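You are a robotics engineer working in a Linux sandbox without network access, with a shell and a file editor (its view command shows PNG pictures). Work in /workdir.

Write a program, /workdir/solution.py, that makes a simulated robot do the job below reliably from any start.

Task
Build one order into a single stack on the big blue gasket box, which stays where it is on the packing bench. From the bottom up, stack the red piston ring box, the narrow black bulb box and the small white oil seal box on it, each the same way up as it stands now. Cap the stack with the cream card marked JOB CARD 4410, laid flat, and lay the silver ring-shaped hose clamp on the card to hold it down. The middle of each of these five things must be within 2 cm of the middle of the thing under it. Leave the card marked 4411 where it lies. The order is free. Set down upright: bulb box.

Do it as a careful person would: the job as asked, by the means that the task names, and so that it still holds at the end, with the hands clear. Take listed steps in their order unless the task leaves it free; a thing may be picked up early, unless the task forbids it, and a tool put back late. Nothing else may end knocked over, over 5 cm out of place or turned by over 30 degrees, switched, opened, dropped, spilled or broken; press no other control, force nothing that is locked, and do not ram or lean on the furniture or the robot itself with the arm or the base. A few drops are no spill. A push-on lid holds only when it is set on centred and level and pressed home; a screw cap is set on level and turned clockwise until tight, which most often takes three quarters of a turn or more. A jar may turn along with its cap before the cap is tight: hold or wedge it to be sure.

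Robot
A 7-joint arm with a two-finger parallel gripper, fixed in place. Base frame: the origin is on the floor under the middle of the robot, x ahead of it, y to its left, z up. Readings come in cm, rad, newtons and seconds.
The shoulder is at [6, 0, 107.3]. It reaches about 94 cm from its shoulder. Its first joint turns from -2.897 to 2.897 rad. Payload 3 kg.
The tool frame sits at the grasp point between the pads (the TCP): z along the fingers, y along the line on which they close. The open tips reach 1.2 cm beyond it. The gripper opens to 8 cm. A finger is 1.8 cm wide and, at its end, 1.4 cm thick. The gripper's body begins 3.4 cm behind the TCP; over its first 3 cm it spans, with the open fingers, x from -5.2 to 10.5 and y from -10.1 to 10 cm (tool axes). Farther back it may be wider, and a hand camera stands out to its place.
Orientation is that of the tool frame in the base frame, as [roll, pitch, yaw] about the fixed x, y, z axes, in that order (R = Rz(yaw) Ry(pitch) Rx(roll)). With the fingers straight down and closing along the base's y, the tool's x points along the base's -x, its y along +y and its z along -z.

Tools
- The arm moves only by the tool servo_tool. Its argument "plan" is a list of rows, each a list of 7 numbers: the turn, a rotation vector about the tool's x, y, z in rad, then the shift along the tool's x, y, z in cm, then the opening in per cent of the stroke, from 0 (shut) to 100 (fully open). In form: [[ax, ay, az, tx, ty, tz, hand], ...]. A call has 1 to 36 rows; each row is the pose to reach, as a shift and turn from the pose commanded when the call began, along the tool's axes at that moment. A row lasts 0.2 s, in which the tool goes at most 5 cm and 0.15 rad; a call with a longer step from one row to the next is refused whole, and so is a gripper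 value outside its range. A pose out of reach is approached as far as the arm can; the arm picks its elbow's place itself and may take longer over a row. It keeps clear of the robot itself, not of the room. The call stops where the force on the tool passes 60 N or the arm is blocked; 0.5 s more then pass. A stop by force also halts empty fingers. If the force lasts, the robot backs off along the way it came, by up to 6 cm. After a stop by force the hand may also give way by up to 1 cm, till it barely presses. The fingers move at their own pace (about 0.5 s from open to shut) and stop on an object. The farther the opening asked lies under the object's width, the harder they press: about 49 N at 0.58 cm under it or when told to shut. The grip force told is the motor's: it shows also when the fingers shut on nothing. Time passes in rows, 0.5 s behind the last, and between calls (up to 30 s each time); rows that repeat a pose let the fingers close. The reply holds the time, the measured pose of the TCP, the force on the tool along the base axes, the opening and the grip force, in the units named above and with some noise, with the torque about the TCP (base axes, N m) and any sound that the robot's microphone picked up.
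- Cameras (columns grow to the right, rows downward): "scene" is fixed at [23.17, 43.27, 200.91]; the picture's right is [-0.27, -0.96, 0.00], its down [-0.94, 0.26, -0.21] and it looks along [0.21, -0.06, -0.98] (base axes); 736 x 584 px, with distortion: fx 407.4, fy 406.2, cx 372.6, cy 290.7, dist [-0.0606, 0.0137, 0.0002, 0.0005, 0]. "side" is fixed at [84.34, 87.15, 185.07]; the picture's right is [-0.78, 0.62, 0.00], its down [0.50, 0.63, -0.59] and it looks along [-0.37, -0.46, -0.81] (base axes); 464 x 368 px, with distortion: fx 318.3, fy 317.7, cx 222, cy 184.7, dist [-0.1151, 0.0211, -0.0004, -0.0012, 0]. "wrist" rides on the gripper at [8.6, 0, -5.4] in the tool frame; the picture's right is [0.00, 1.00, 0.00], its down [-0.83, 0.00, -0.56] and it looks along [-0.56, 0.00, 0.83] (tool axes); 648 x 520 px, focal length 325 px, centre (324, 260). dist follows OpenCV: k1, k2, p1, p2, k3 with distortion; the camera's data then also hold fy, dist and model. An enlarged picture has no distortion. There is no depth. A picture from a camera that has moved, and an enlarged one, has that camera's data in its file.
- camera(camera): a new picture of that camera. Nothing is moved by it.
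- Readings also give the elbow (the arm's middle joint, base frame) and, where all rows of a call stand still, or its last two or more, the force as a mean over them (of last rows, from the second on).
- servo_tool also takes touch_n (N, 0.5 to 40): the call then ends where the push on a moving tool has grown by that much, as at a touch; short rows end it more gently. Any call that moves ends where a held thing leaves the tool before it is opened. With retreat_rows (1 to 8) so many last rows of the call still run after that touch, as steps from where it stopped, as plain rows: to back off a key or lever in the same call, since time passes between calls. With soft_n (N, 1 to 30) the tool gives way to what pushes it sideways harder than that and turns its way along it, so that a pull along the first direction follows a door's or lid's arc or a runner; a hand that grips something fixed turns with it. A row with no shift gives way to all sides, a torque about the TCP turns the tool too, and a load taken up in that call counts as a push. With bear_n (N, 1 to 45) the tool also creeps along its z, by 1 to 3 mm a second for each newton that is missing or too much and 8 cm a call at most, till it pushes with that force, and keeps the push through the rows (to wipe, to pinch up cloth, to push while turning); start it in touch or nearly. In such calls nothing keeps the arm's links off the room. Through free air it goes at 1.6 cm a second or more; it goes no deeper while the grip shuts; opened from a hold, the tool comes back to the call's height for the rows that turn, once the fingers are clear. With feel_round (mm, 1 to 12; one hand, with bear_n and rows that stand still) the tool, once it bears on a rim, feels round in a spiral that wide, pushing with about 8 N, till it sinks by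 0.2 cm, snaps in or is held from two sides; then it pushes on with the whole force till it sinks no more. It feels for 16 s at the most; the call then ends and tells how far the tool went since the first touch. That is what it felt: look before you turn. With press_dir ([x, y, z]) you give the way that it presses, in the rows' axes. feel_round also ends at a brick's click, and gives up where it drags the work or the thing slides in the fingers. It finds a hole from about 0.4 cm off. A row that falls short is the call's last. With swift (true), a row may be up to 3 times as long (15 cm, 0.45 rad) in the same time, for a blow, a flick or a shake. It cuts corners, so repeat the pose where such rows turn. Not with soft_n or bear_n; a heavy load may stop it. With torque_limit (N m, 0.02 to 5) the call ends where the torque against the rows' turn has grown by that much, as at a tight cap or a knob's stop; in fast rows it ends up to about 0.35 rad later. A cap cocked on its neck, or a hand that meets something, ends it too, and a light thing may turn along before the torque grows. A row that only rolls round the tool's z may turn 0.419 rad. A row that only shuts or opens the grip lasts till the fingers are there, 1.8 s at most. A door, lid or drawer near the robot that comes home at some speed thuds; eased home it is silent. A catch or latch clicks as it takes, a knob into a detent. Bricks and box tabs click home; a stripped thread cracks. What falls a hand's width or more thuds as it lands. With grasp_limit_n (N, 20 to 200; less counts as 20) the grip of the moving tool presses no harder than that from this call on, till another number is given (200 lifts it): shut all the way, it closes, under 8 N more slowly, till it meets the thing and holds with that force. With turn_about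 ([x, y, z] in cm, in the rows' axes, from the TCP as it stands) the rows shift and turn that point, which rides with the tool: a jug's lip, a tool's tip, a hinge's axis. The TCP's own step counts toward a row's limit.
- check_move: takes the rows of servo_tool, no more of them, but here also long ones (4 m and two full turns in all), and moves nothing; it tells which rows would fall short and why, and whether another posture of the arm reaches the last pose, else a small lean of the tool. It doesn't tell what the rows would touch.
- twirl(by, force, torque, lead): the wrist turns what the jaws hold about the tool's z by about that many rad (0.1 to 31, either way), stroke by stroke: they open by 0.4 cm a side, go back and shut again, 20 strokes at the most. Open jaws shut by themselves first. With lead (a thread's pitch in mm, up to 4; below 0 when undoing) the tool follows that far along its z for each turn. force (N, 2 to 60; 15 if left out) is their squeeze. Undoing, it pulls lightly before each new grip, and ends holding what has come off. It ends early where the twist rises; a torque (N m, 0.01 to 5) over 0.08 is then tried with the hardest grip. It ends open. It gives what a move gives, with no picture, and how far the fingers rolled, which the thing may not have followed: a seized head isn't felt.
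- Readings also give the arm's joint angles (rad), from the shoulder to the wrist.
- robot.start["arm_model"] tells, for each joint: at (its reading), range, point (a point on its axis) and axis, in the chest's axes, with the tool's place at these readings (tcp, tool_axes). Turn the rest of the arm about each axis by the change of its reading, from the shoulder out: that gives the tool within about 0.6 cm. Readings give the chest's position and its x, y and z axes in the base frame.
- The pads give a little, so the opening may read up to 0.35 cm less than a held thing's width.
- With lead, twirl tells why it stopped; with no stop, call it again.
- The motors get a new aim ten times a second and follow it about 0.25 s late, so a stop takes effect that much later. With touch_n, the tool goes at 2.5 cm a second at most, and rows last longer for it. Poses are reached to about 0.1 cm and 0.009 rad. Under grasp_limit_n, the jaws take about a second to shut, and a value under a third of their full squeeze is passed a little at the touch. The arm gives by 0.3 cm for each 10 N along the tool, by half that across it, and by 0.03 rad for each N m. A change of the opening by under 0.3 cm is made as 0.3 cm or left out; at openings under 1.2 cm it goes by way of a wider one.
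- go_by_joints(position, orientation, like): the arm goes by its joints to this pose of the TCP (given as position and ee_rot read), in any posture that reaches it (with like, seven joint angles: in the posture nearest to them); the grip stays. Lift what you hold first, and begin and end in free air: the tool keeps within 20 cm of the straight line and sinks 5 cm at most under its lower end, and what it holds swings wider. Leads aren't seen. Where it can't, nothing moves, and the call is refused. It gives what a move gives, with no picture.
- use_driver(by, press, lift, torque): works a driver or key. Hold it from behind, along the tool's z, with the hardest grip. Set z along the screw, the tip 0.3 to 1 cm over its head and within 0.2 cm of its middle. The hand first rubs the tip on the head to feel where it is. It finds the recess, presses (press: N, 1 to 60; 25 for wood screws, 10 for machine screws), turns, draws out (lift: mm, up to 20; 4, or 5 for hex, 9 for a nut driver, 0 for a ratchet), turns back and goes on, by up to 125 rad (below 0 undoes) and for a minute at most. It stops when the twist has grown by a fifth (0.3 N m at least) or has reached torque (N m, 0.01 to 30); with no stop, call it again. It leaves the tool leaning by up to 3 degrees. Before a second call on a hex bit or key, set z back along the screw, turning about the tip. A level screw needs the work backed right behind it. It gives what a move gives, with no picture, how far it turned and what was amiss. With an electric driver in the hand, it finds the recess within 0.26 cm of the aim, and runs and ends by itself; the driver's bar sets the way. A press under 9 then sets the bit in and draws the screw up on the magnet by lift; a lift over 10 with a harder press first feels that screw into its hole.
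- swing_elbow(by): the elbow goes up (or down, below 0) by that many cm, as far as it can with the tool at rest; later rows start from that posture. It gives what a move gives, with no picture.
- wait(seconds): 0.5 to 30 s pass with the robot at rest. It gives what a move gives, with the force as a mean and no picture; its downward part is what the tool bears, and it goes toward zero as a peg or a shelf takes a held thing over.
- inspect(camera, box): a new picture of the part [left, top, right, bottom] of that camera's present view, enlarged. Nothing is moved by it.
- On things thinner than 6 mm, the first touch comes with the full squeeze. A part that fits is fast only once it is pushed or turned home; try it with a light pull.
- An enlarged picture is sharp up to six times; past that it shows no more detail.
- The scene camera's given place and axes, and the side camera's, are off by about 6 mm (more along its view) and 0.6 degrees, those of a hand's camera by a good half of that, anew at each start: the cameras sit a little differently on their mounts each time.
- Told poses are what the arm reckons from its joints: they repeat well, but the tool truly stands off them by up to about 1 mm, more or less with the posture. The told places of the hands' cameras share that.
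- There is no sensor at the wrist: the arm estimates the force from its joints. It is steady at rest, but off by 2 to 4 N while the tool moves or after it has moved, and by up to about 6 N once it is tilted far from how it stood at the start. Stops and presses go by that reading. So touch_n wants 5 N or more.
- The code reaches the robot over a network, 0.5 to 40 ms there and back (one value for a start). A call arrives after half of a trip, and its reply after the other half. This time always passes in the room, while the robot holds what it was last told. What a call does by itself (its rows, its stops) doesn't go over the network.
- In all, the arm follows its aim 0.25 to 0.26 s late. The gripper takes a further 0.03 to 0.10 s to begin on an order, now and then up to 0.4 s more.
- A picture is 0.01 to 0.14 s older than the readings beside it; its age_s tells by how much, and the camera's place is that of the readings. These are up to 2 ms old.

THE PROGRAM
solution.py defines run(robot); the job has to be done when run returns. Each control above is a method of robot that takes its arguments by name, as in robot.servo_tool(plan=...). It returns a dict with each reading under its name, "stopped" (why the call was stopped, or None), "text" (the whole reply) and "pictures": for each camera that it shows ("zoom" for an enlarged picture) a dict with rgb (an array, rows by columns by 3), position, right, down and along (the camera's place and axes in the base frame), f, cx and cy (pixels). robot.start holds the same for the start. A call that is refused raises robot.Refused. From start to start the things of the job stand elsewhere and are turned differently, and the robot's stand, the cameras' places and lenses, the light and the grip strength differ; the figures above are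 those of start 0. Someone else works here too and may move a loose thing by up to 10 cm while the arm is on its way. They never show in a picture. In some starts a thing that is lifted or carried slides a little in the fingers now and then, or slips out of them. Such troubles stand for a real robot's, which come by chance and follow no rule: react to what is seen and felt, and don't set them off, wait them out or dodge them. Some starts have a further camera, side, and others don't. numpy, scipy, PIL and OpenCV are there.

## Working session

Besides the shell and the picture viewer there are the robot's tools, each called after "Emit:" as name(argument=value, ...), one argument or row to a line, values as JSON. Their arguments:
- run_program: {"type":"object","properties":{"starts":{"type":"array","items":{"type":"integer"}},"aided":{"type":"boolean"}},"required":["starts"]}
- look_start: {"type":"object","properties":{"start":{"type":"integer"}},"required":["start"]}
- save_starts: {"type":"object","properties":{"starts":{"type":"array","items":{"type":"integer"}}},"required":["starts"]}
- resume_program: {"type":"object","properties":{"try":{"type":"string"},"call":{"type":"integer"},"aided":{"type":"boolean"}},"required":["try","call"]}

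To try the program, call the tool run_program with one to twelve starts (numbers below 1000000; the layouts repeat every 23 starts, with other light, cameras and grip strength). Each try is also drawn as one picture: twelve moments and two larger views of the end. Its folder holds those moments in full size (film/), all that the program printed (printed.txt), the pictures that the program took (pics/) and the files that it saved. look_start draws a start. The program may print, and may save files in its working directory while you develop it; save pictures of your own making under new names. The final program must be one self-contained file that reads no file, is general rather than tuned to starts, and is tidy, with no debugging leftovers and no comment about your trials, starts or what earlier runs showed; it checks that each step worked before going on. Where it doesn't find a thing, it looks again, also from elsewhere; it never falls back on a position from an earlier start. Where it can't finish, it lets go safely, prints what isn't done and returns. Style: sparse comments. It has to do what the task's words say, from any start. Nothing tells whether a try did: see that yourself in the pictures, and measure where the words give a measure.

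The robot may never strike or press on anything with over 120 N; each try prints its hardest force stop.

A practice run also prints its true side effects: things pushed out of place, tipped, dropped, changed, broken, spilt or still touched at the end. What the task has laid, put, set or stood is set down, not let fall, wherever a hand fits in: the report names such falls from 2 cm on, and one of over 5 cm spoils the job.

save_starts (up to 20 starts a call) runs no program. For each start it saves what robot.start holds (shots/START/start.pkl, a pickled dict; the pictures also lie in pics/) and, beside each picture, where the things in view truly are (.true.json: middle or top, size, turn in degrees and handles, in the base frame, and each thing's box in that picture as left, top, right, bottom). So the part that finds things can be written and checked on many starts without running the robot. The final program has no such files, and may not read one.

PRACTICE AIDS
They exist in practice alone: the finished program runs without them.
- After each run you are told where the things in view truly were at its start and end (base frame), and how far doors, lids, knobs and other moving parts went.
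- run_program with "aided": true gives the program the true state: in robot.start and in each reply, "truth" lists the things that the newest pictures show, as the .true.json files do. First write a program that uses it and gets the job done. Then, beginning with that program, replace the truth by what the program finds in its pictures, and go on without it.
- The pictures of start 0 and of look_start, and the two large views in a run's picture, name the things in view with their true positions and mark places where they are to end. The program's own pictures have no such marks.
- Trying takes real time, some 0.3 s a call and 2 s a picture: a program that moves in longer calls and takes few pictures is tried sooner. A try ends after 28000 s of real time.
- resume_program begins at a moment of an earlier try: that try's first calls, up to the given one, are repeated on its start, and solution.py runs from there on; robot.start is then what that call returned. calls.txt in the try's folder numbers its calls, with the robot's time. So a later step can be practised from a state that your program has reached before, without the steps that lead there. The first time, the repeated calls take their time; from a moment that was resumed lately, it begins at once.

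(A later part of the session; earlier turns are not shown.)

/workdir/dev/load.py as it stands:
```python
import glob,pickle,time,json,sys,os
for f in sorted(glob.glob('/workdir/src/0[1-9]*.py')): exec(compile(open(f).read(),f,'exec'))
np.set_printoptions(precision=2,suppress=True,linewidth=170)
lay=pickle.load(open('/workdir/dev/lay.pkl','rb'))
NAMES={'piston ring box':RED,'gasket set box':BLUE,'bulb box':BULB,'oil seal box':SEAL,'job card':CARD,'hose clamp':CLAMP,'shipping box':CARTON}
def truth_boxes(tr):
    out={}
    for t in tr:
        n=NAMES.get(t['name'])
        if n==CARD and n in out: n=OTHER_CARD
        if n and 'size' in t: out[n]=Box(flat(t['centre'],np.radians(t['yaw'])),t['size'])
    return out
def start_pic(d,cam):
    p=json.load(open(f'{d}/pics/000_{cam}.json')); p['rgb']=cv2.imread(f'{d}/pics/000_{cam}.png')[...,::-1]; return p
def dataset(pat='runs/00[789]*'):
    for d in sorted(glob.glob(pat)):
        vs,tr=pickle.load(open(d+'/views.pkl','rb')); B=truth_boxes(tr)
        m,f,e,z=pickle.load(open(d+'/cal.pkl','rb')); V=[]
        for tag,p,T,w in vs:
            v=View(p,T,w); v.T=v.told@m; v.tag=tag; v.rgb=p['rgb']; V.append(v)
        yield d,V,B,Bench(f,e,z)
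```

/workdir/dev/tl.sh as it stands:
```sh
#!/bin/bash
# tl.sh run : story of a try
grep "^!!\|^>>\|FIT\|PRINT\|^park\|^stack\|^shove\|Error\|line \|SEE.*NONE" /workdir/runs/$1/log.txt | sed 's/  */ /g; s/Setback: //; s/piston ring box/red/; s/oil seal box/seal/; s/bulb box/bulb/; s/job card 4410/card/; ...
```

```bash
cd /workdir && cat src/01_geometry.py src/02_arm.py
```

```text
"""Stacks one order on the gasket box.

The piston ring box and the job card don't fit between the jaws where they lie: they are slid
part way over the bench's edge and taken by their faces. The rest is taken from above.
Lengths are in cm, angles in rad; poses are 4 x 4 matrices in the base frame.
"""
import contextlib
import itertools

import cv2
import numpy as np
from scipy.optimize import least_squares
from scipy.spatial.transform import Rotation

BLUE, RED, BULB, SEAL = "gasket box", "piston ring box", "bulb box", "oil seal box"
CARD, OTHER_CARD, CLAMP, CARTON = "job card 4410", "job card 4411", "hose clamp", "carton"
STACK = (BLUE, RED, BULB, SEAL, CARD, CLAMP)
SUPPORT = dict(zip(STACK[1:], STACK))
SIZES = {BLUE: (20, 14, 3.5), RED: (10, 10, 3), BULB: (5, 4, 8), SEAL: (7, 7, 3),
         CARD: (12.7, 7.6, 0.05), OTHER_CARD: (12.7, 7.6, 0.05), CLAMP: (3.9, 3.9, 1.2),
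         CARTON: (22, 30, 13)}

UP = np.array([0.0, 0.0, 1.0])
STROKE = 8.0
TIP = 1.2               # the fingertips' reach beyond the TCP


class Setback(Exception):
    """A step didn't work out; it may be tried again after a new look."""


# ---------------------------------------------------------------- geometry

def unit(v):
    return v / np.maximum(np.linalg.norm(v, axis=-1, keepdims=True), 1e-9)


def heading(angle):
    return np.stack([np.cos(angle), np.sin(angle), np.zeros_like(angle, float)], -1)


def azimuth(v):
    return np.arctan2(v[..., 1], v[..., 0])


def wrap(angle, period=2 * np.pi):
    return (angle + period / 2) % period - period / 2


def ramp(x, low, high):
    return np.clip((x - low) / (high - low), 0, 1)


def spin(vector):
    return Rotation.from_rotvec(vector).as_matrix()


def pose(position, rotation=np.eye(3)):
    position, rotation = np.asarray(position, float), np.asarray(rotation, float)
    T = np.zeros(np.broadcast_shapes(position.shape[:-1], rotation.shape[:-2]) + (4, 4))
    T[..., :3, :3], T[..., :3, 3], T[..., 3, 3] = rotation, position, 1
    return T


def flat(position, yaw):
    return pose(position, spin(np.multiply.outer(yaw, UP)))


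def shifted(T, by):
    return pose(T[..., :3, 3] + by, T[..., :3, :3])


def carry_points(T, points):
    return points @ np.swapaxes(T[..., :3, :3], -1, -2) + T[..., None, :3, 3]


def axes(z, x):
    return np.stack([x, np.cross(z, x), z], -1)


def fingers_down(side, lean=0.0):
    """The hand camera is on the side with that azimuth, and the fingers lean toward it."""
    h = heading(side)
    return axes(h * np.sin(lean) - UP * np.cos(lean), h * np.cos(lean) + UP * np.sin(lean))


def fingers_level(toward, side, dip=0.0):
    """One finger lies over the other; the camera is on the left (side 1) or right (-1)."""
    return axes(heading(toward) * np.cos(dip) - UP * np.sin(dip), heading(toward + side * np.pi / 2))


def gap(a, b):
    """Shift and turn from pose a to pose b, along a's axes."""
    d = np.linalg.inv(a) @ b
    return d[:3, 3], Rotation.from_matrix(d[:3, :3]).as_rotvec()


def route(poses, step, turn):
    """Poses at short steps along the straight legs from each of these to the next."""
    out = [poses[0]]
    for a, b in zip(poses, poses[1:]):
        d, w = gap(a, b)
        n = max(1, int(np.ceil(max(np.linalg.norm(d) / step, np.linalg.norm(w) / turn))))
        s = np.arange(1, n + 1)[:, None] / n
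        out.extend(a @ pose(d * s, spin(w * s)))
    return np.array(out)


def grid(*ranges):
    return np.stack(np.meshgrid(*ranges, indexing="ij"), -1).reshape(-1, len(ranges))


class Box:
    def __init__(self, T, size):
        self.T, self.size = T, np.array(size, float)

    middle = property(lambda self: self.T[:3, 3])
    yaw = property(lambda self: azimuth(self.T[:3, 0]))
    height = property(lambda self: np.abs(self.T[2, :3]) @ self.size)
    top = property(lambda self: self.middle[2] + self.height / 2)
    foot = property(lambda self: self.middle[2] - self.height / 2)

    def stood(self, up):
        """The same box, with the axis that lies nearest to that direction as its z."""
        along = up @ self.T[:3, :3]
        k = np.abs(along).argmax()
        R = axes(self.T[:3, k] * np.sign(along[k]), self.T[:3, (k + 1) % 3])
        return Box(pose(self.middle, R), np.roll(self.size, 2 - k))

    def local(self, points):
        return (points - self.middle) @ self.T[:3, :3]

    def distance(self, points):
        d = np.abs(self.local(points)) - self.size / 2
        return np.linalg.norm(np.maximum(d, 0), axis=-1) + np.minimum(d.max(-1), 0)

    def inset(self, points):
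        """How far points lie inside the outline, seen along the box's own z."""
        return (self.size[:2] / 2 - np.abs(self.local(points)[..., :2])).min(-1)

    def hides(self, eye, points, margin=0.25):
        start = self.local(eye)
        ray = self.local(points) - start + 1e-9
        half = self.size / 2 + [margin, margin, 0]
        a, b = (-half - start) / ray, (half - start) / ray
        enter, leave = np.minimum(a, b).max(-1), np.maximum(a, b).min(-1)
        return (enter < leave) & (enter > 0) & (enter < 0.995)

    def frame_points(self, step=1.5):
        """Points along the twelve edges, in the box's own frame."""
        p = grid(*[np.linspace(-s / 2, s / 2, int(s / step) + 2) for s in self.size])
        return p[np.isclose(np.abs(p), self.size / 2).sum(1) >= 2]


class Bench:
    """Depth runs inward from the front edge, and side along it, to the left."""

    def __init__(self, facing, edge, z):
        self.facing, self.edge, self.z = facing, edge, z

    inward = property(lambda self: heading(self.facing))
    left = property(lambda self: heading(self.facing + np.pi / 2))

    def at(self, depth, side, height=0.0):
        outer = np.multiply.outer
        return outer(depth + self.edge, self.inward) + outer(side, self.left) + outer(self.z + height, UP)

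    def depth(self, points):
        return points @ self.inward - self.edge

    def side(self, points):
        return points @ self.left

    def block(self, depth, top):
        """All that lies behind that depth and under that height."""
        return Box(flat(self.at(depth + 50, 0, top - 50), self.facing), (100, 400, 100))


# ---------------------------------------------------------------- the arm

def hand_balls(width):
    """Balls (x, y, z, radius) that fill the hand, in the tool frame."""
    y = width / 2
    finger = [(x, y + dy, z, 0.2) for x in (-0.7, 0.7) for dy in (0.2, 1.25) for z in (-0.8, 1.0)]
    finger += [(0, y + 0.75, 0.2, 0.7), (0, y + 1.5, -1.9, 0.8), (0, y + 1.9, -3.0, 0.9)]
    balls = finger + [(x, -dy, z, r) for x, dy, z, r in finger]
    balls += [(x, dy, -4.4, 1.0) for x in (-1.2, 1.2) for dy in np.linspace(-9.2, 9.2, 11)]
    balls += [(0, dy, z, r) for z, r in ((-6.8, 2.6), (-9.8, 3.2)) for dy in np.linspace(-7.8, 7.8, 7)]
    balls += [(-4, dy, z, 1.3) for dy in (-0.8, 0.8) for z in (-5.0, -8.0)]
    balls += [(9, 0, -6.2, 2.4), (6, 0, -8.3, 1.2), (0, -5.5, -14, 3.8), (0, 8, -12, 2)]
    balls += [(0, 0, z, 5.0) for z in (-15, -19, -23)]
    return np.array(balls)


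def room(points, radii, boxes):
    """The least clearance between balls (the last axis but one) and boxes."""
    return np.min([(box.distance(points) - radii).min(-1) for box in boxes], 0)


def hand_room(poses, width, boxes, fingers=True):
    balls = hand_balls(width)
    balls = balls[fingers | (balls[:, 2] < -3.4)]
    return room(carry_points(poses, balls[:, :3]), balls[:, 3], boxes)


class Kinematics:
    def __init__(self, start):
        model = start["arm_model"]
        chest = pose(start["chest position"], np.transpose(start["chest axes"]))
        self.at = np.array(model["at"])
        self.low, self.high = np.transpose(model["range"])
        self.low[3] = 0.55                  # short of the stretched elbow
        self.points = carry_points(chest, np.array(model["point"]))
        self.axes = unit(np.array(model["axis"]) @ chest[:3, :3].T)
        self.cross = np.array([np.cross(np.eye(3), a) for a in self.axes])
        self.tool = chest @ pose(model["tcp"], np.transpose(model["tool_axes"]))
        self.shoulder = self.points[0]

    def forward(self, q):
        """Tool poses, and the joints' points and axes, for rows of joint angles."""
        R, t, points, directions = np.tile(np.eye(3), (len(q), 1, 1)), 0, [], []
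        for point, axis, K, angle in zip(self.points, self.axes, self.cross, (q - self.at).T):
            points.append(R @ point + t)
            directions.append(R @ axis)
            angle = angle[:, None, None]
            R = R @ (np.eye(3) + np.sin(angle) * K + (1 - np.cos(angle)) * (K @ K))
            t = points[-1] - R @ point
        return pose(t, R) @ self.tool, np.stack(points, 1), np.stack(directions, 1)

    def _offset(self, q):
        return (2 * q - self.low - self.high) / (self.high - self.low)

    def solve(self, goals, q, rounds, ease=0.1):
        """Joint angles near q for these poses, and whether they reach them."""
        for k in range(rounds):
            T, points, directions = self.forward(q)
            turn = Rotation.from_matrix(goals[..., :3, :3] @ T[:, :3, :3].transpose(0, 2, 1))
            error = np.c_[(goals[..., :3, 3] - T[:, :3, 3]) / 30, turn.as_rotvec()]
            Jt = np.concatenate([np.cross(directions, T[:, None, :3, 3] - points) / 30, directions], 2)
            J = Jt.transpose(0, 2, 1)
            pull = -ease * self._offset(q)[..., None] ** 5 * (k < rounds - 3)
            dq = (Jt @ np.linalg.solve(J @ Jt + 1e-3 * np.eye(6), error[..., None] - J @ pull) + pull)[..., 0]
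            q = np.clip(q + dq / np.maximum(1, 2 * np.abs(dq).max(1, keepdims=True)), self.low, self.high)
        return q, np.linalg.norm(error, axis=1) < 0.005

    def strain(self, q, boxes):
        """The cost of postures: joints near their stops, a low elbow, a straight wrist, links near the boxes."""
        joints = self.forward(q)[1]
        elbow, wrist = joints[:, 3], joints[:, 4]
        links = elbow[:, None] + (wrist - elbow)[:, None] * np.linspace(0, 1, 7)[:, None]
        clear = room(links, 8.0, boxes)
        cost = 3 * (self._offset(q) ** 12).sum(1) + ramp(elbow[:, 2] - self.shoulder[2], 22, 0)
        cost += ramp(q[:, 1], 0, -1) + 1.5 * ramp(np.abs(q[:, 5]), 0.7, 0.25) + ramp(clear, 5, 0)
        return np.where(clear > 0, cost, np.inf)

    def seeds(self, goal):
        toward = azimuth(goal[:3, 3] - self.shoulder)
        bends = (0.0,) if goal[2, 2] < -0.6 else (-1.8, 1.8)
        return [[toward - swing - 0.3 * bend, 0.4, swing, 1.9, bend, 1.2, roll]
                for swing in (-0.5, 0, 0.5) for bend in bends for roll in (-2.7, -0.8, 1.1)]

    def follow(self, paths, boxes, start=None):
        """For each path of tool poses: the cost of its worst posture, and the posture to begin in."""
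        trials = [(i, q) for i, path in enumerate(paths)
                  for q in (self.seeds(path[0]) if start is None else [start])]
        which, q = np.array([i for i, _ in trials]), np.array([q for _, q in trials])
        length = max(len(path) for path in paths)
        padded = np.array([[*path, *[path[-1]] * (length - len(path))] for path in paths])
        worst, first = np.zeros(len(q)), None
        for k in range(length):
            fresh = k == 0 and start is None
            q, reached = self.solve(padded[which, k], q, *((40, 0.1) if fresh else (6, 0.02)))
            first = q if first is None else first
            worst = np.maximum(worst, self.strain(q, boxes))
            keep = reached & np.isfinite(worst)
            which, q, worst, first = which[keep], q[keep], worst[keep], first[keep]
            if not len(q):
                break
        costs, postures = np.full(len(paths), np.inf), np.zeros((len(paths), 7))
        for k in np.argsort(-worst):
            costs[which[k]], postures[which[k]] = worst[k], first[k]
        return costs, postures

    def choose(self, options, boxes, start=None, near=None):
        """The options (cost, poses, anything) that the arm can follow, best first, with postures."""
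        options, found = sorted(options, key=lambda option: option[0]), []
        for k in range(0, len(options), 24):
            batch = options[k:k + 24]
            if found and batch[0][0] + 0.3 > found[0][0]:
                break
            costs, postures = self.follow([route(option[1], 6, 0.25) for option in batch], boxes, start)
            if near is not None:
                costs += 0.05 * np.abs(postures - near).sum(1)
            found += [(option[0] + cost, option[1], option[2], q)
                      for option, cost, q in zip(batch, costs, postures) if np.isfinite(cost)]
            found.sort(key=lambda option: option[0])
        return found


def percent(width):
    return float(np.clip(100 * width / STROKE, 0, 100))


class Arm:
    """The robot's controls, in poses and cm."""

    def __init__(self, robot):
        self.robot, self.reading, self.opening = robot, robot.start, robot.start["width"]

    joints = property(lambda self: np.array(self.reading["joint angles"]))
    width = property(lambda self: self.reading["width"])
    squeeze = property(lambda self: self.reading["grasp_force"])

    @property
    def pose(self):
        return pose(self.reading["position"], Rotation.from_euler("xyz", self.reading["ee_rot"]).as_matrix())

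    def _call(self, control, **arguments):
        try:
            return getattr(self.robot, control)(**arguments)
        except self.robot.Refused as refusal:
            raise Setback(f"{control} was refused ({refusal})") from None

    def _rows(self, poses):
        here = self.pose
        return [[*w.tolist(), *d.tolist(), percent(self.opening)] for d, w in (gap(here, T) for T in poses)]

    def move(self, *poses, step=3.0, turn=0.12, **options):
        """Goes through the poses; returns why it was stopped on the way, or None."""
        path = route([self.pose, *poses], step, turn)[1:]
        count = min(35, int(2.5 / turn))
        while len(path):
            part, path = path[:count], path[count:]
            rows = self._rows(route([self.pose, *part], 4.9, 0.145)[1:36])
            self.reading = self._call("servo_tool", plan=rows + rows[-1:], **options)
            if self.reading["stopped"]:
                return self.reading["stopped"]
        return None

    def can_follow(self, *poses):
        rows = self._rows(route([self.pose, *poses], 12, 0.4)[1:37])
        return "would fall short" not in self._call("check_move", plan=rows)

    def swing(self, T, posture):
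        """Goes by the joints; returns whether it arrived."""
        angles = Rotation.from_matrix(T[:3, :3]).as_euler("xyz")
        with contextlib.suppress(Setback):
            self.reading = self._call("go_by_joints", position=T[:3, 3].tolist(), orientation=angles.tolist(),
                                      like=posture.tolist())
        return self.is_at(T, 1.0)

    def is_at(self, T, within):
        d, w = gap(self.pose, T)
        return np.linalg.norm(d) < within and np.linalg.norm(w) < 0.05

    def jaws(self, width, rows=3, **options):
        self.opening = width
        self.reading = self._call("servo_tool", plan=[[0] * 6 + [percent(width)]] * rows, **options)

    def pinch(self, width, force):
        """Closes on a light carton of about that width until it feels that force, or feels it a second time.

        Asking for a millimetre under its width would crush it, and the jaws' shortest stroke is 3 mm.
        So each stroke is asked as short as can be, and begins where it ends 1 mm further in than any before.
        """
        self.jaws(min(width + 1.0, STROKE - 0.4), grasp_limit_n=20)
        reached, face = min(width + 0.3, STROKE - 0.7), 0
        for _ in range(60):
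            here = self.width
            for ask in (0.21, 0.24, 0.29):
                if reached + 0.175 < here < self.width + 0.1 and here - ask > face - 0.04:
                    self.jaws(here - ask)
            if here < self.width + 0.1:
                self.jaws(max(reached + 0.49, here + 0.38), rows=2)
                reached -= 0.01
            elif self.squeeze > (0.9 if face else force) or self.width < width - 0.6:
                return
            elif self.squeeze > 0.9:
                reached = face = self.width
            else:
                reached = min(reached, here - 0.3)

    def rest(self):
        self.reading = self._call("wait", seconds=0.5)

    def picture(self, camera):
        return self._call("camera", camera=camera)["pictures"][camera]

    def enlarged(self, camera, box):
        return self._call("inspect", camera=camera, box=[int(x) for x in box])["pictures"]["zoom"]
```

```bash
cd /workdir && cat src/05_scene.py; cat dev/wrap.py dev/t24.py dev/t42.py dev/ed.py
```

```text
# ---------------------------------------------------------------- what is known

class Scene:
    """The bench and the things on it, as last seen."""

    def __init__(self, arm, bench):
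        self.arm, self.bench, self.mount = arm, bench, np.eye(4)
        self.boxes, self.lost, self.clutter, self.wood = {}, set(STACK), [], None
        self.tumbled = {}       # things that may not be upright, and the way their tops face

    def others(self, name=None):
        return [box for other, box in self.boxes.items() if other != name]

    def room_for_arm(self):
        """The bench, and its back part, where fixtures stand."""
        return [self.bench.block(0, 0), self.bench.block(36, 20)]

    def obstacles(self, name=None):
        return self.room_for_arm() + self.others(name) + self.clutter

    def view(self, held=None):
        view = View(self.arm.picture("wrist"), self.arm.pose, self.arm.width, self.mount)
        if held is not None:
            view.cover(carry_points(held.T, held.frame_points(9) * (1 + 1.5 / held.size)))
        self.balance(view)
        return view

    def close_up(self, name, view):
        """An enlarged picture of a thing that this view, the present one, shows."""
        box = self.boxes[name]
        pixels = view.project(carry_points(box.T, box.frame_points() * 1.25))
        pixels = np.clip(pixels, 0, np.array(view.image.shape[1::-1]) - 1).astype(int)
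        return View(self.arm.enlarged("wrist", [*pixels.min(0), *pixels.max(0)]), mount=self.mount)

    def read(self, name, view):
        view, others = self.close_up(name, view), self.others(name)
        return hollowness(view, refine([view], self.boxes[name], True, others), others)

    def balance(self, view):
        """Takes the wood's colour in this picture as the reference for all others."""
        spots = self.bench.at(np.arange(1.5, 27)[:, None], self.bench.side(view.eye) + np.arange(-50.0, 50))
        colours = view.at(spots)
        bare = np.isfinite(colours[..., 0])
        for box in self.others():
            bare &= ~box.hides(view.eye, spots, 1.5) & (box.inset(spots) < -1.5)
        if bare.sum() > 25:
            self.wood = np.median(colours[bare], 0)
        view.wood = mean(view.image, (0, 1)) if self.wood is None else self.wood

    def spots(self, name, size, around, radius, level=None):
        """Where near that point the thing could stand: on the bench or on another thing."""
        steps = np.arange(-radius, radius + 0.01, 0.25 if name == CLAMP else 0.6)
        points = grid(steps + around[0], steps + around[1], (self.bench.z,))
        depth = self.bench.depth(points)
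        free = np.all([depth > -1, depth < 38] + [box.inset(points) < 0 for box in self.clutter], 0)
        points, others = points[free], self.others(name)
        spots = np.concatenate([points] + [points[box.inset(points) > 0] + UP * (box.top - self.bench.z)
                                           for box in others if 1 < box.top - self.bench.z and box.size[2] < 10])
        overlap = 0 if name in self.tumbled else 1 - min(size[:2]) / 2
        for box in others:
            z = spots[:, 2]
            beside = np.minimum(box.top, z + size[2]) - np.maximum(box.foot, z) > 0.3
            if name in PALE and box.height < 0.3:
                spots = spots[(np.abs(box.foot - z) > 0.3) | (box.inset(spots) < 1 - min(size[:2]) / 2)]
            else:
                spots = spots[~beside | (box.inset(spots) < overlap)]
        return spots if level is None else spots[np.abs(spots[:, 2] - level) < 1]

    def rate(self, name, box, views):
        """How well the views bear the box out, and how much of it each shows."""
        marks = np.array([[contrast(view, likeness(name, view.image - view.wood).astype(np.float32), box.T[None],
                                    box.size, name in PALE, reach, self.others(name), 8)
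                           for reach in (0.3, 0.9)] for view in views])[..., 0]
        scores, shares = marks[:, :, 0].mean(1), marks[:, 0, 1]
        weights = ramp(shares, 0.3, 0.9)
        return scores @ weights / max(weights.sum(), 0.6), shares

    def stances(self, name):
        """The sizes with which the thing may stand."""
        size = self.boxes[name].size if name in self.boxes else SIZES[name]
        return [np.roll(size, k) for k in range(3 if name in self.tumbled and name != CARD else 1)]

    def best_ring(self, views, spots):
        others, pale = self.others(CLAMP), np.zeros(len(spots), bool)
        for box in (self.boxes[other] for other in PALE if other in self.boxes):
            pale |= (box.inset(spots) > 0) & (abs(spots[:, 2] - box.top) < 0.3)
        found = [item for view in views for item in search_ring(view, spots[~pale], others, dark=False)
                 + search_ring(view, spots[pale], others, dark=True)]
        score, box = max(found, key=lambda item: item[0], default=(0, None))
        return box if score > 0.7 else None

    def best(self, name, views, *where):
        """The thing as the views show it there (as for spots), or None."""
        if name == CLAMP:
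            return self.best_ring(views, self.spots(name, SIZES[name], *where))
        others, rated = self.others(name), []
        for size, view in itertools.product(self.stances(name), views):
            for _, box in search_box(view, name, size, self.spots(name, size, *where), others, 2):
                score, shares = self.rate(name, box, views)
                if score > (0.45 if name in PALE else 0.25):
                    showing = [view for view, share in zip(views, shares) if share > 0.3]
                    rated.append((score, refine(showing, box, name in PALE, others, resize=len(showing) > 2)))
        return max(rated, key=lambda item: item[0], default=(0, None))[1]

    def find(self, name, views, *where):
        """Searches for a thing; returns whether it was found."""
        box = self.best(name, views, *where)
        if box is not None:
            self.boxes[name] = box
            self.lost.discard(name)
        return box is not None

    def fit_freely(self, name, views):
        box = self.boxes[name]
        fits = [free_fit(views, name, Box(flat([*box.middle[:2], box.foot + size[2] / 2], box.yaw + turn), size),
                         self.others(name)) for size in self.stances(name) for turn in (0, np.pi / 2)]
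        self.boxes[name] = max(fits, key=lambda item: item[0])[1]

    def settle(self, name, view):
        """Sets a thing level on what is under it."""
        box, others = self.boxes[name], self.others(name)
        levels = [self.bench.z] + [other.top for other in others if other.inset(box.middle) > 0]
        foot = min(levels, key=lambda level: abs(level - box.foot))
        box = Box(flat([*box.middle[:2], foot + box.size[2] / 2], box.yaw), box.size)
        self.boxes[name] = refine([view], box, name in PALE, others)

    def shift_seen(self, name, view):
        """How far the thing seems shifted in a close view, which may show little of it; None if it is gone."""
        old, others = self.boxes[name], self.others(name)
        if name == CLAMP:
            box = self.best(name, [view], old.middle, 1.8, old.foot)
            return None if box is None else box.middle - old.middle
        near, far = (self.spots(name, old.size, old.middle, radius, old.foot) for radius in (1.8, 8))
        found = search_box(view, name, old.size, near, others) + search_box(view, name, old.size, far, others)
        score, box = max(found, key=lambda item: item[0], default=(0, None))
        if score < 0.2:
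            return None
        box = refine([view], box, name in PALE, others)
        return box.middle - old.middle if abs(wrap(box.yaw - old.yaw, np.pi / 2)) < 0.12 else None

    def borne_out(self, name, view):
        """Whether the few edges that a close view shows of the thing are where they should be."""
        box, image = self.boxes[name], likeness(name, view.image - view.wood).astype(np.float32)
        score, share = contrast(view, image, box.T[None], box.size, False, 0.6, self.others(name), 16)
        return score[0] > 0.2 or share[0] < 0.06

    def lose(self, name):
        self.lost.add(name)
        if name in (RED, BULB, SEAL, CARD):
            self.tumbled.setdefault(name, UP)

    def track(self, name, view, around):
        """Measures a thing anew where it was, or else near that point; returns whether it was found."""
        old = self.boxes[name]
        if name not in self.tumbled and self.find(name, [view], old.middle, 1.8, old.foot):
            return True
        self.lose(name)
        return self.find(name, [view], around, 16)

    def shown(self, name, view):
        """The share of the thing's top rim that the view should show."""
        box = self.boxes[name]
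        points = box.frame_points()
        points = carry_points(box.T, points[points[:, 2] > 0]) + 0.05 * UP
        hidden = np.any([other.hides(view.eye, points) | (other.inset(points) > 0) & (other.foot > box.top - 0.3)
                         for other in self.others(name)], 0)
        return np.mean(np.isfinite(view.at(points)[:, 0]) & ~hidden)

    def refresh(self, view, but=None):
        for name in list(self.boxes):
            if name not in (but, CARTON) and self.shown(name, view) > 0.85:
                self.track(name, view, self.boxes[name].middle)

    def measure(self, views):
        """Calibrates on the first views, and finds all that they show."""
        self.mount = calibrate(views, self.bench)
        fit_edge([view for view in views if self.bench.depth(view.eye) > -4], self.bench)
        self.boxes = {CARTON: fit_carton(views, self.bench)}
        middle = np.mean([view.eye for view in views], 0)
        for name in (BLUE, RED, CARD, OTHER_CARD, SEAL, BULB, CLAMP):
            for view in views:
                self.balance(view)
            self.find(name, views, middle, 80)

    def load_on(self, name, but=None):
        """The topmost of the things that lie on this one, or None."""
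        box = self.boxes[name]
        above = [other for other in STACK[1:] if other in self.boxes and other not in (name, but)
                 and self.boxes[other].foot > box.top - 0.02 - min(0.7, box.height / 3)
                 and box.inset(self.boxes[other].middle) > -1]
        return max(above, key=lambda other: self.boxes[other].top, default=None)

    def offset(self, name):
        """How far the thing is from the middle of what it belongs on."""
        if self.lost & {name, SUPPORT[name]} or name in self.tumbled:
            return np.inf
        box, under = self.boxes[name], self.boxes[SUPPORT[name]]
        return np.linalg.norm((box.middle - under.middle)[:2]) if abs(box.foot - under.top) < 0.7 < box.foot - self.bench.z else np.inf
# dev harness: runs the sources with logging (log.txt, views.pkl)
import glob,pickle,time,traceback,warnings
warnings.filterwarnings('ignore')
for _f in sorted(glob.glob('/workdir/src/0*.py')): exec(compile(open(_f).read(),_f,'exec'))
np.set_printoptions(precision=2,suppress=True,linewidth=200)
_NAMES={'piston ring box':RED,'gasket set box':BLUE,'bulb box':BULB,'oil seal box':SEAL,'job card':CARD,'hose clamp':CLAMP}
_L=open('log.txt','w'); _V=[]; _N=[0]; _T={}; _C=[None]
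def log(*a): print(*a,file=_L,flush=True)
import os
_R=np.random.default_rng(); _D={'names':open('/workdir/dev/drop.txt').read().split() if os.path.exists('/workdir/dev/drop.txt') else []}
class Spy:
    def __init__(s,r): s.r=r; s.start=r.start; s.Refused=r.Refused; s.last=None
    def __getattr__(s,k):
        def f(**kw):
            if k=='servo_tool' and _D.get('now') and len(kw['plan'])>8:
                _D['now']=False; P=kw['plan']; r=int(_R.integers(len(P)//4,len(P)-2)); kw['plan']=P[:r]+[p[:6]+[100] for p in P[r:r+2]]; log('!! DROP row',r,'of',len(P))
            _N[0]+=1; o=getattr(s.r,k)(**kw); s.last=o
            if k in('servo_tool','go_by_joints'):
                tt=[f"T{t['centre']} y{t['yaw']:.0f} t{t['tilt']}" for t in o.get('truth',[]) if _NAMES.get(t['name'])==_C[0]][:1] if k=='servo_tool' else []
                ex={a:b for a,b in kw.items() if a not in('plan','position','orientation','like','press_dir')}
                log(f'   #{_N[0]} {k[:5]} t={o["clock"]:.0f} n={len(kw.get("plan",[]))} p={np.array(o["position"])} F={np.array(o["force"]).round(0)} w={o["width"]:.2f} g={o["grasp_force"]:.0f}',*tt,*[f'{a[:5]}={b}' for a,b in ex.items()],('STOP '+str(o['stopped']).replace('the force on the tool changed by as much as was asked','touch').split('; the commanded')[0]) if o['stopped'] else '',*[l for l in o['text'].split('\n') if 'sound' in l.lower() or 'heard' in l.lower()])
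            if k=='check_move' and 'would fall short' in o: log('   check:',o['text'][:300])
            if k=='camera' and 'truth' in o:
                _T.clear()
                for t in o['truth']:
                    n=_NAMES.get(t['name'])
                    if n: _T.setdefault(n,t)
            return o
        return f
def _stage(J,mode):
    a,n,b=J.arm,J.held,J.bench; B=J.scene.boxes[BLUE]; box=J.scene.boxes[n]; T=a.pose; log('!! STAGE',n,mode); faces=n in(RED,CARD)
    g=b.at((np.arange(12,18.)-6*(mode=='tumble'))[:,None],b.side(J.shoulder)+np.arange(-40,40.),.3).reshape(-1,3)
    cl=np.min([x.distance(g) for x in J.scene.others(n)+J.scene.clutter if mode!='lean' or B.inset(x.middle)<0],0)
    sc=np.minimum(cl,10)-.1*np.linalg.norm(g-box.middle,axis=1)-(9*abs(B.inset(g)+(3 if faces else 1.5)) if mode=='lean' else 0)
    spot=g[sc.argmax()]; R=np.eye(3)
    if mode=='flip': R=spin(T[:3,2]*2.9*-np.sign(a.joints[6])) if faces else spin(T[:3,1]*1.3*np.sign(np.cross(T[:3,1],T[:3,0])[2]))
    if mode=='tumble': R=spin(np.cross(UP,T[:3,2])*_R.uniform(.2,.65))
    if mode=='side': R=spin(T[:3,2]*np.pi/2*np.sign(np.cross(T[:3,2],T[:3,0])[2]))
    h={'lean':11 if faces else 8+box.size[2]/2,'flip':13 if faces else 9,'side':7,'tumble':13}[mode]
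    E=pose(spot+UP*h,R@box.T[:3,:3])@np.linalg.inv(J.hold)
    a.move(shifted(T,UP*14),shifted(T,UP*14+8*b.inward*faces),shifted(E,UP*(T[2,3]+14-E[2,3])),E); a.jaws(8); a.move(backed(a.pose,4)); J.check_hold()
def _trace(cls,name):
    g=getattr(cls,name)
    def f(self,*a,**k):
        log(name,*[x for x in a if isinstance(x,str)])
        if name in('stack','park'): _C[0]=a[0]
        if name=='carry':
            key=[x for x in _D['names'] if x.split(':')[0]==self.held.split()[0]]
            if key:
                _D['names'].remove(key[0]); mode=_R.choice(key[0].split(':')[1:] or ['row']); _D['now']=mode=='row'
                if mode!='row': _stage(self,mode)
        return g(self,*a,**k)
    setattr(cls,name,f)
for _n in ('stack','shove','centre','take','carry','let_go','locate','last_look','park','recover','nudge','stand_up','put_back'):
    if hasattr(Job,_n): _trace(Job,_n)
_ch=Job.choose
def _choose(self,options,*a,**k):
    t=time.time(); r=_ch(self,options,*a,**k)
    if len(options) and len(options[0][1])>2: log(f'   choose {len(options)} -> {len(r)}',r and f'cost {r[0][0]:.2f} (least {min(o[0] for o in options):.2f}) q {r[0][3]}',f'{time.time()-t:.1f}s')
    return r
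Job.choose=_choose
_vw=Scene.view
def _view(self,*a,**k):
    pic=self.arm.picture; box=[]
    self.arm.picture=lambda c:(box.append(pic(c)),box[-1])[1]
    v=_vw(self,*a,**k); del self.arm.picture
    p=dict(box[0]); p['rgb']=cv2.imencode('.png',p['rgb'])[1]
    _V.append(dict(n=_N[0],pic=p,tool=self.arm.pose,width=self.arm.width,mount=self.mount,bench=vars(self.bench).copy(),boxes={n:(b.T,b.size) for n,b in self.boxes.items()},truth=dict(_T),wood=v.wood))
    log(f'   #{_N[0]} view'); return v
Scene.view=_view
_be=Scene.best
def _best(self,name,views,*a,**k):
    b=_be(self,name,views,*a,**k); t=_T.get(name)
    if len(views)==1:
        e=None if b is None or not t else b.middle-t['centre']+(.4*heading(np.radians(t['yaw'])) if name==CLAMP else 0)
        if b is None or (e is not None and np.linalg.norm(e)>.3): log('   SEE',name,'NONE' if b is None else f'{b.middle} yaw {np.degrees(b.yaw):.0f} err {e}','truth',t and (t['centre'],t['yaw'],t['tilt']))
    return b
Scene.best=_best
_rd=Scene.read
def _read(self,name,view):
    m=_rd(self,name,view); log('   READ',name,round(float(m),2),self.boxes[name].middle,_T.get(CARD,{}).get('centre')); return m
Scene.read=_read
_ff=Scene.fit_freely
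def _fit(self,name,views):
    t0=time.time(); _ff(self,name,views); b=self.boxes[name]; t=_T.get(name)
    log('   FIT',name,b.middle,b.size,'tilt',round(np.degrees(np.arccos(b.T[2,2]))),'truth',t and (t['centre'],t['tilt']),f'{time.time()-t0:.0f}s')
Scene.fit_freely=_fit
_ps=print_share
def print_share(view,box,others):
    r=_ps(view,box,others); log('   PRINT',r,box.T[:3,2]); cv2.imwrite(f'face{_N[0]}.png',cv2.resize((np.exp(view.image)-12)[...,::-1],(200,200)).clip(0,255).astype(np.uint8)); return r
_print=print
def print(*a,**k):
    if 'file' not in k: _print('>>',*a,file=_L,flush=True)
    _print(*a,**k)
_run=run
def run(robot):
    t=time.process_time()
    try: _run(Spy(robot))
    except Exception: log(traceback.format_exc()); _print(traceback.format_exc()[-700:])
    finally: pickle.dump(_V,open('seen.pkl','wb')); log('cpu',round(time.process_time()-t))
__name__='x'
exec(open('/workdir/dev/t21.py').read()); exec(open('/workdir/dev/t20.py').read())
def jobat(d,n):
    J=job(int(d.split('start')[1])%23); v,sc,tr=seen('runs/'+d)(n); sc.arm=J.arm; J.scene=sc; J.bench=sc.bench; return J,v,tr
exec(open('/workdir/dev/t24.py').read())
J,v,tr=jobat('059_start134',224); sc=J.scene
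for n,b in sc.boxes.items(): print(n,b.middle,b.size,round(b.yaw,2),round(float(load_room(sc.boxes[BULB].T,sc.boxes[BULB],[b])),1))
print(len(grips_from_above(sc,BULB)))
box=sc.boxes[BULB]
for k in range(4):
  for lean in (0,.4,-.4):
    T = box.T @ pose(UP * (box.size[2] / 2 - 2.6 + 2.3 * abs(lean)), fingers_down(k*np.pi/2, lean)); T[2,3]=max(T[2,3],box.foot+1.65)
    if k%2==0: print(k,lean,{n[:4]:round(float(hand_room(T,6.1,[b])),1) for n,b in sc.boxes.items() if hand_room(T,6.1,[b])<3})
cv2.imwrite('v/a.png',draw(v,sc.boxes.values(),1))
def sub(f,a,b):
    s=open(f).read(); assert s.count(a)==1,(f,a,s.count(a)); open(f,'w').write(s.replace(a,b))
def cut(f,a,b,new):
    s=open(f).read(); i=s.index(a); j=s.index(b,i) if b else len(s); open(f,'w').write(s[:i]+new+s[j:])
G,A,C,F,S,P,J=['src/'+n for n in ('01_geometry.py','02_arm.py','03_camera.py','04_finders.py','05_scene.py','06_plans.py','07_job.py')]
```

```bash
cd /workdir && dev/tl.sh 066_start139 60; echo; dev/tl.sh 066_start140 30; ls runs/066_start140
```

```text
stack red
shove red
!! STAGE red tumble
>> the red isn't in the hand.
 FIT red [65.85 22.6 88.86] [9.94 9.94 3. ] tilt 3 truth None 13s
 PRINT 0.0 [ 0.04 -0.04 1. ]
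stack red
shove red
 FIT red [63.92 15.81 88.74] [9.94 9.94 3. ] tilt 1 truth ([63.9, 15.8, 88.7], 180) 15s
 PRINT 0.0 [ 0.02 -0.01 1. ]
 FIT red [57.96 40.69 92.11] [9.94 9.94 3. ] tilt 1 truth ([58.0, 40.7, 92.2], 0) 12s
 PRINT 0.150 [ 0. -0.01 1. ]
stack bulb
stack seal
!! STAGE seal lean
>> the seal isn't in the hand.
 FIT seal [47.28 53.62 88.53] [7.01 7.03 3. ] tilt 1 truth None 6s
 PRINT 0.0 [-0.01 0.01 1. ]
park seal
 FIT seal [45.75 54.21 90.64] [7.03 3. 7.01] tilt 2 truth ([45.7, 54.3, 90.7], 90) 5s
 PRINT 0.0 [-0.9 0.43 -0.04]
park seal
 FIT seal [45.48 54.36 90.6 ] [7.03 3. 7.01] tilt 1 truth ([45.4, 54.3, 90.7], 90) 6s
 PRINT 0.167 [-0.74 -0.68 -0.02]
park seal
>> the seal seems to have been moved.
 FIT seal [45.41 54.21 90.57] [3. 7.01 7.03] tilt 1 truth ([45.4, 54.3, 90.7], 90) 6s
 PRINT 0.151 [-0.75 -0.66 0.01]
park seal
 FIT seal [45.64 54.32 88.53] [7.01 7.03 3. ] tilt 2 truth ([45.6, 54.4, 88.7], 0) 6s
 PRINT 0.158 [-0.01 0.03 1. ]
stack seal
park clamp
stack card
shove card
!! STAGE card lean
>> the card isn't in the hand.
 FIT card [42.96 46.85 87.21] [12.76 7.67 0.05] tilt 1 truth ([43.0, 46.8, 87.3], 0) 2s
 PRINT 0.148 [ 0. -0.02 1. ]
park clamp
stack card
shove card
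stack clamp

stack red
shove red
!! STAGE red tumble
>> the red isn't in the hand.
 FIT red [79.02 19.47 93.62] [10. 3. 10.] tilt 0 truth ([79.0, 19.5, 93.6], 90) 13s
 PRINT 0.0 [-0.63 -0.78 -0.01]
stack red
shove red
>> no way to slide the red.
 FIT red [79.04 19.46 93.62] [10. 3. 10.] tilt 0 truth ([79.0, 19.5, 93.6], 90) 15s
 PRINT 0.0 [-0.62 -0.78 -0. ]
stack red
shove red
>> no way to slide the red.
 FIT red [79.01 19.46 93.63] [10. 3. 10.] tilt 0 truth ([79.0, 19.5, 93.6], 90) 13s
 PRINT 0.0 [-0.62 -0.78 -0. ]
stack red
shove red
>> no way to slide the red.
 FIT red [79.02 19.5 93.65] [ 3. 10. 10.] tilt 1 truth ([79.0, 19.5, 93.6], 90) 14s
 PRINT 0.0 [-0.62 -0.78 -0.01]
stack red
shove red
>> no way to slide the red.
 FIT red [79.04 19.5 93.6 ] [10. 3. 10.] tilt 1 truth ([79.0, 19.5, 93.6], 90) 13s
 PRINT 0.0 [-0.62 -0.79 -0.01]
stack red
shove red
>> no way to slide the red.
 FIT red [79.02 19.47 93.64] [10. 3. 10.] tilt 0 truth ([79.0, 19.5, 93.6], 90) 13s
calls.txt
face104.png
face121.png
face138.png
face155.png
face172.png
face189.png
face87.png
film
film.png
log.txt
pics
printed.txt
seen.pkl
solution.py
```

```bash
cd /workdir; grep -n "choose\|no way\|check:" runs/066_start140/log.txt | sed -n 1,40p | cut -c1-200; cat dev/t21.py; cat dev/see.py
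```

```text
28:   choose 40 -> 35 cost 0.53 (least 0.00) q [-0.38  0.43  0.31  2.19  2.09  1.17 -1.18] 0.2s
29:   choose 20 -> 17 cost 0.91 (least 0.25) q [-0.31  0.68  0.1   1.75  1.72  1.36 -0.88] 0.1s
31:   choose 3760 -> 23 cost 2.68 (least 0.69) q [ 0.25  0.32 -0.01  1.48  0.12  1.06 -0.41] 0.5s
44:   choose 28 -> 22 cost 0.44 (least 0.04) q [-0.38  0.43  0.31  2.19  2.08  1.17 -1.18] 0.1s
46:   choose 28 -> 12 cost 0.48 (least 0.04) q [-0.23 -0.08  0.19  2.1   1.92  0.97 -0.55] 0.2s
80:   choose 10 -> 0 [] 0.0s
81:>> Setback: no way to slide the piston ring box.
96:   choose 10 -> 0 [] 0.0s
97:>> Setback: no way to slide the piston ring box.
112:   choose 10 -> 0 [] 0.0s
113:>> Setback: no way to slide the piston ring box.
128:   choose 10 -> 0 [] 0.0s
129:>> Setback: no way to slide the piston ring box.
144:   choose 10 -> 0 [] 0.0s
145:>> Setback: no way to slide the piston ring box.
160:   choose 10 -> 0 [] 0.0s
161:>> Setback: no way to slide the piston ring box.
176:   choose 10 -> 0 [] 0.0s
177:>> Setback: no way to slide the piston ring box.
# offline planning check on all layouts
exec(open('/workdir/dev/load.py').read())
import warnings; warnings.filterwarnings('ignore')
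class Fake:
    def __init__(s,st): s.start=st
def job(k):
    st=pickle.load(open(f'shots/{k}/start.pkl','rb')); J=Job.__new__(Job); J.arm=Arm(Fake(st)); J.kinematics=Kinematics(st); J.shoulder=J.kinematics.shoulder
    B=truth_boxes(json.load(open(f'shots/{k}/pics/000_scene.true.json'))['things']); c=B[CARD]
    f=c.yaw+np.pi/2; f+=np.pi*(heading(f)@c.middle<0); b=Bench(f,c.middle@heading(f)-16,c.middle[2]-.03); s=b.side(c.middle)
    for n in B: B[n]=Box(flat([*B[n].middle[:2],b.z+SIZES[n][2]/2],B[n].yaw),SIZES[n])
    if CLAMP in B: B[CLAMP].T[:3,3]-=.4*heading(B[CLAMP].yaw)
    B[OTHER_CARD]=Box(shifted(B[CARD].T,17*b.left),SIZES[CARD]); B[CARTON]=Box(flat(b.at(37.95,s-33,6.5),f),SIZES[CARTON])
    J.bench=b; J.scene=Scene(J.arm,b); J.scene.boxes=B; J.scene.clutter=[Box(flat(b.at(29,s-75,2),f),(10,14,4))]; J.held=None
    return J
def lean(T): return round(float(np.arccos(-T[2,2].clip(-1,1))),2)
if __name__=='__main__':
  for k in range(23):
    J=job(k); o=[]
    for n in (RED,CARD):
        if n not in J.scene.boxes: o.append('missing'); continue
        if n==CARD:
            for m in (RED,BULB,SEAL): J.scene.boxes.pop(m,0)
            J.scene.boxes[SEAL]=J.scene.boxes[BLUE]
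            if CLAMP in J.scene.boxes and load_room(J.scene.boxes[CLAMP].T,J.scene.boxes[CLAMP],[J.lane(CARD)])<1: J.scene.boxes.pop(CLAMP); o.append('park')
        t=time.time(); op=J.ways_out(n); r=J.choose([(c,[J.aloft(p[0]),*p],d) for c,p,d in op])
        o.append(f"{n[:4]} "+(f"{r[0][0]:.1f} {r[0][2]} l{lean(r[0][1][1])} n{len(r[0][1])}" if r else 'NONE')+f" {time.time()-t:.0f}s")
    print(k,*o,sep=' | ',flush=True)
# usage: exec; S=seen('runs/019_start0'); v,sc,tr=S(108)
exec(open('/workdir/dev/load.py').read())
def seen(d):
    L={r['n']:r for r in pickle.load(open(d+'/seen.pkl','rb'))}
    def get(n):
        r=L[n]; p=dict(r['pic'])
        p['rgb']=cv2.imdecode(p['rgb'],1) if not isinstance(p['rgb'],int) else cv2.imread(sorted(glob.glob(f'{d}/pics/*_wrist.png'))[1+list(L).index(n)])[...,::-1]
        v=View(p,r['tool'],r['width'],r['mount']); v.wood=r['wood']; v.rgb=p['rgb']; v.tool=r['tool']; v.width=r['width']
        sc=Scene(None,Bench(**r['bench'])); sc.boxes={k:Box(*b) for k,b in r['boxes'].items()}; sc.mount=r['mount']
        return v,sc,r['truth']
    get.ns=list(L); return get
def tbox(t): return Box(flat(t['centre'],np.radians(t['yaw'])),t['size'])
def draw(v,boxes,scale=2,img=None,col=(0,255,0)):
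    im=cv2.resize(np.ascontiguousarray(v.rgb[...,::-1]),None,fx=scale,fy=scale,interpolation=cv2.INTER_CUBIC) if img is None else img
    for b in boxes:
        for p in (v.project(carry_points(b.T,b.frame_points(.35)))+.5)*scale:
            if np.abs(p).max()<5000: cv2.circle(im,(int(p[0]),int(p[1])),1,col,-1)
    return im
```

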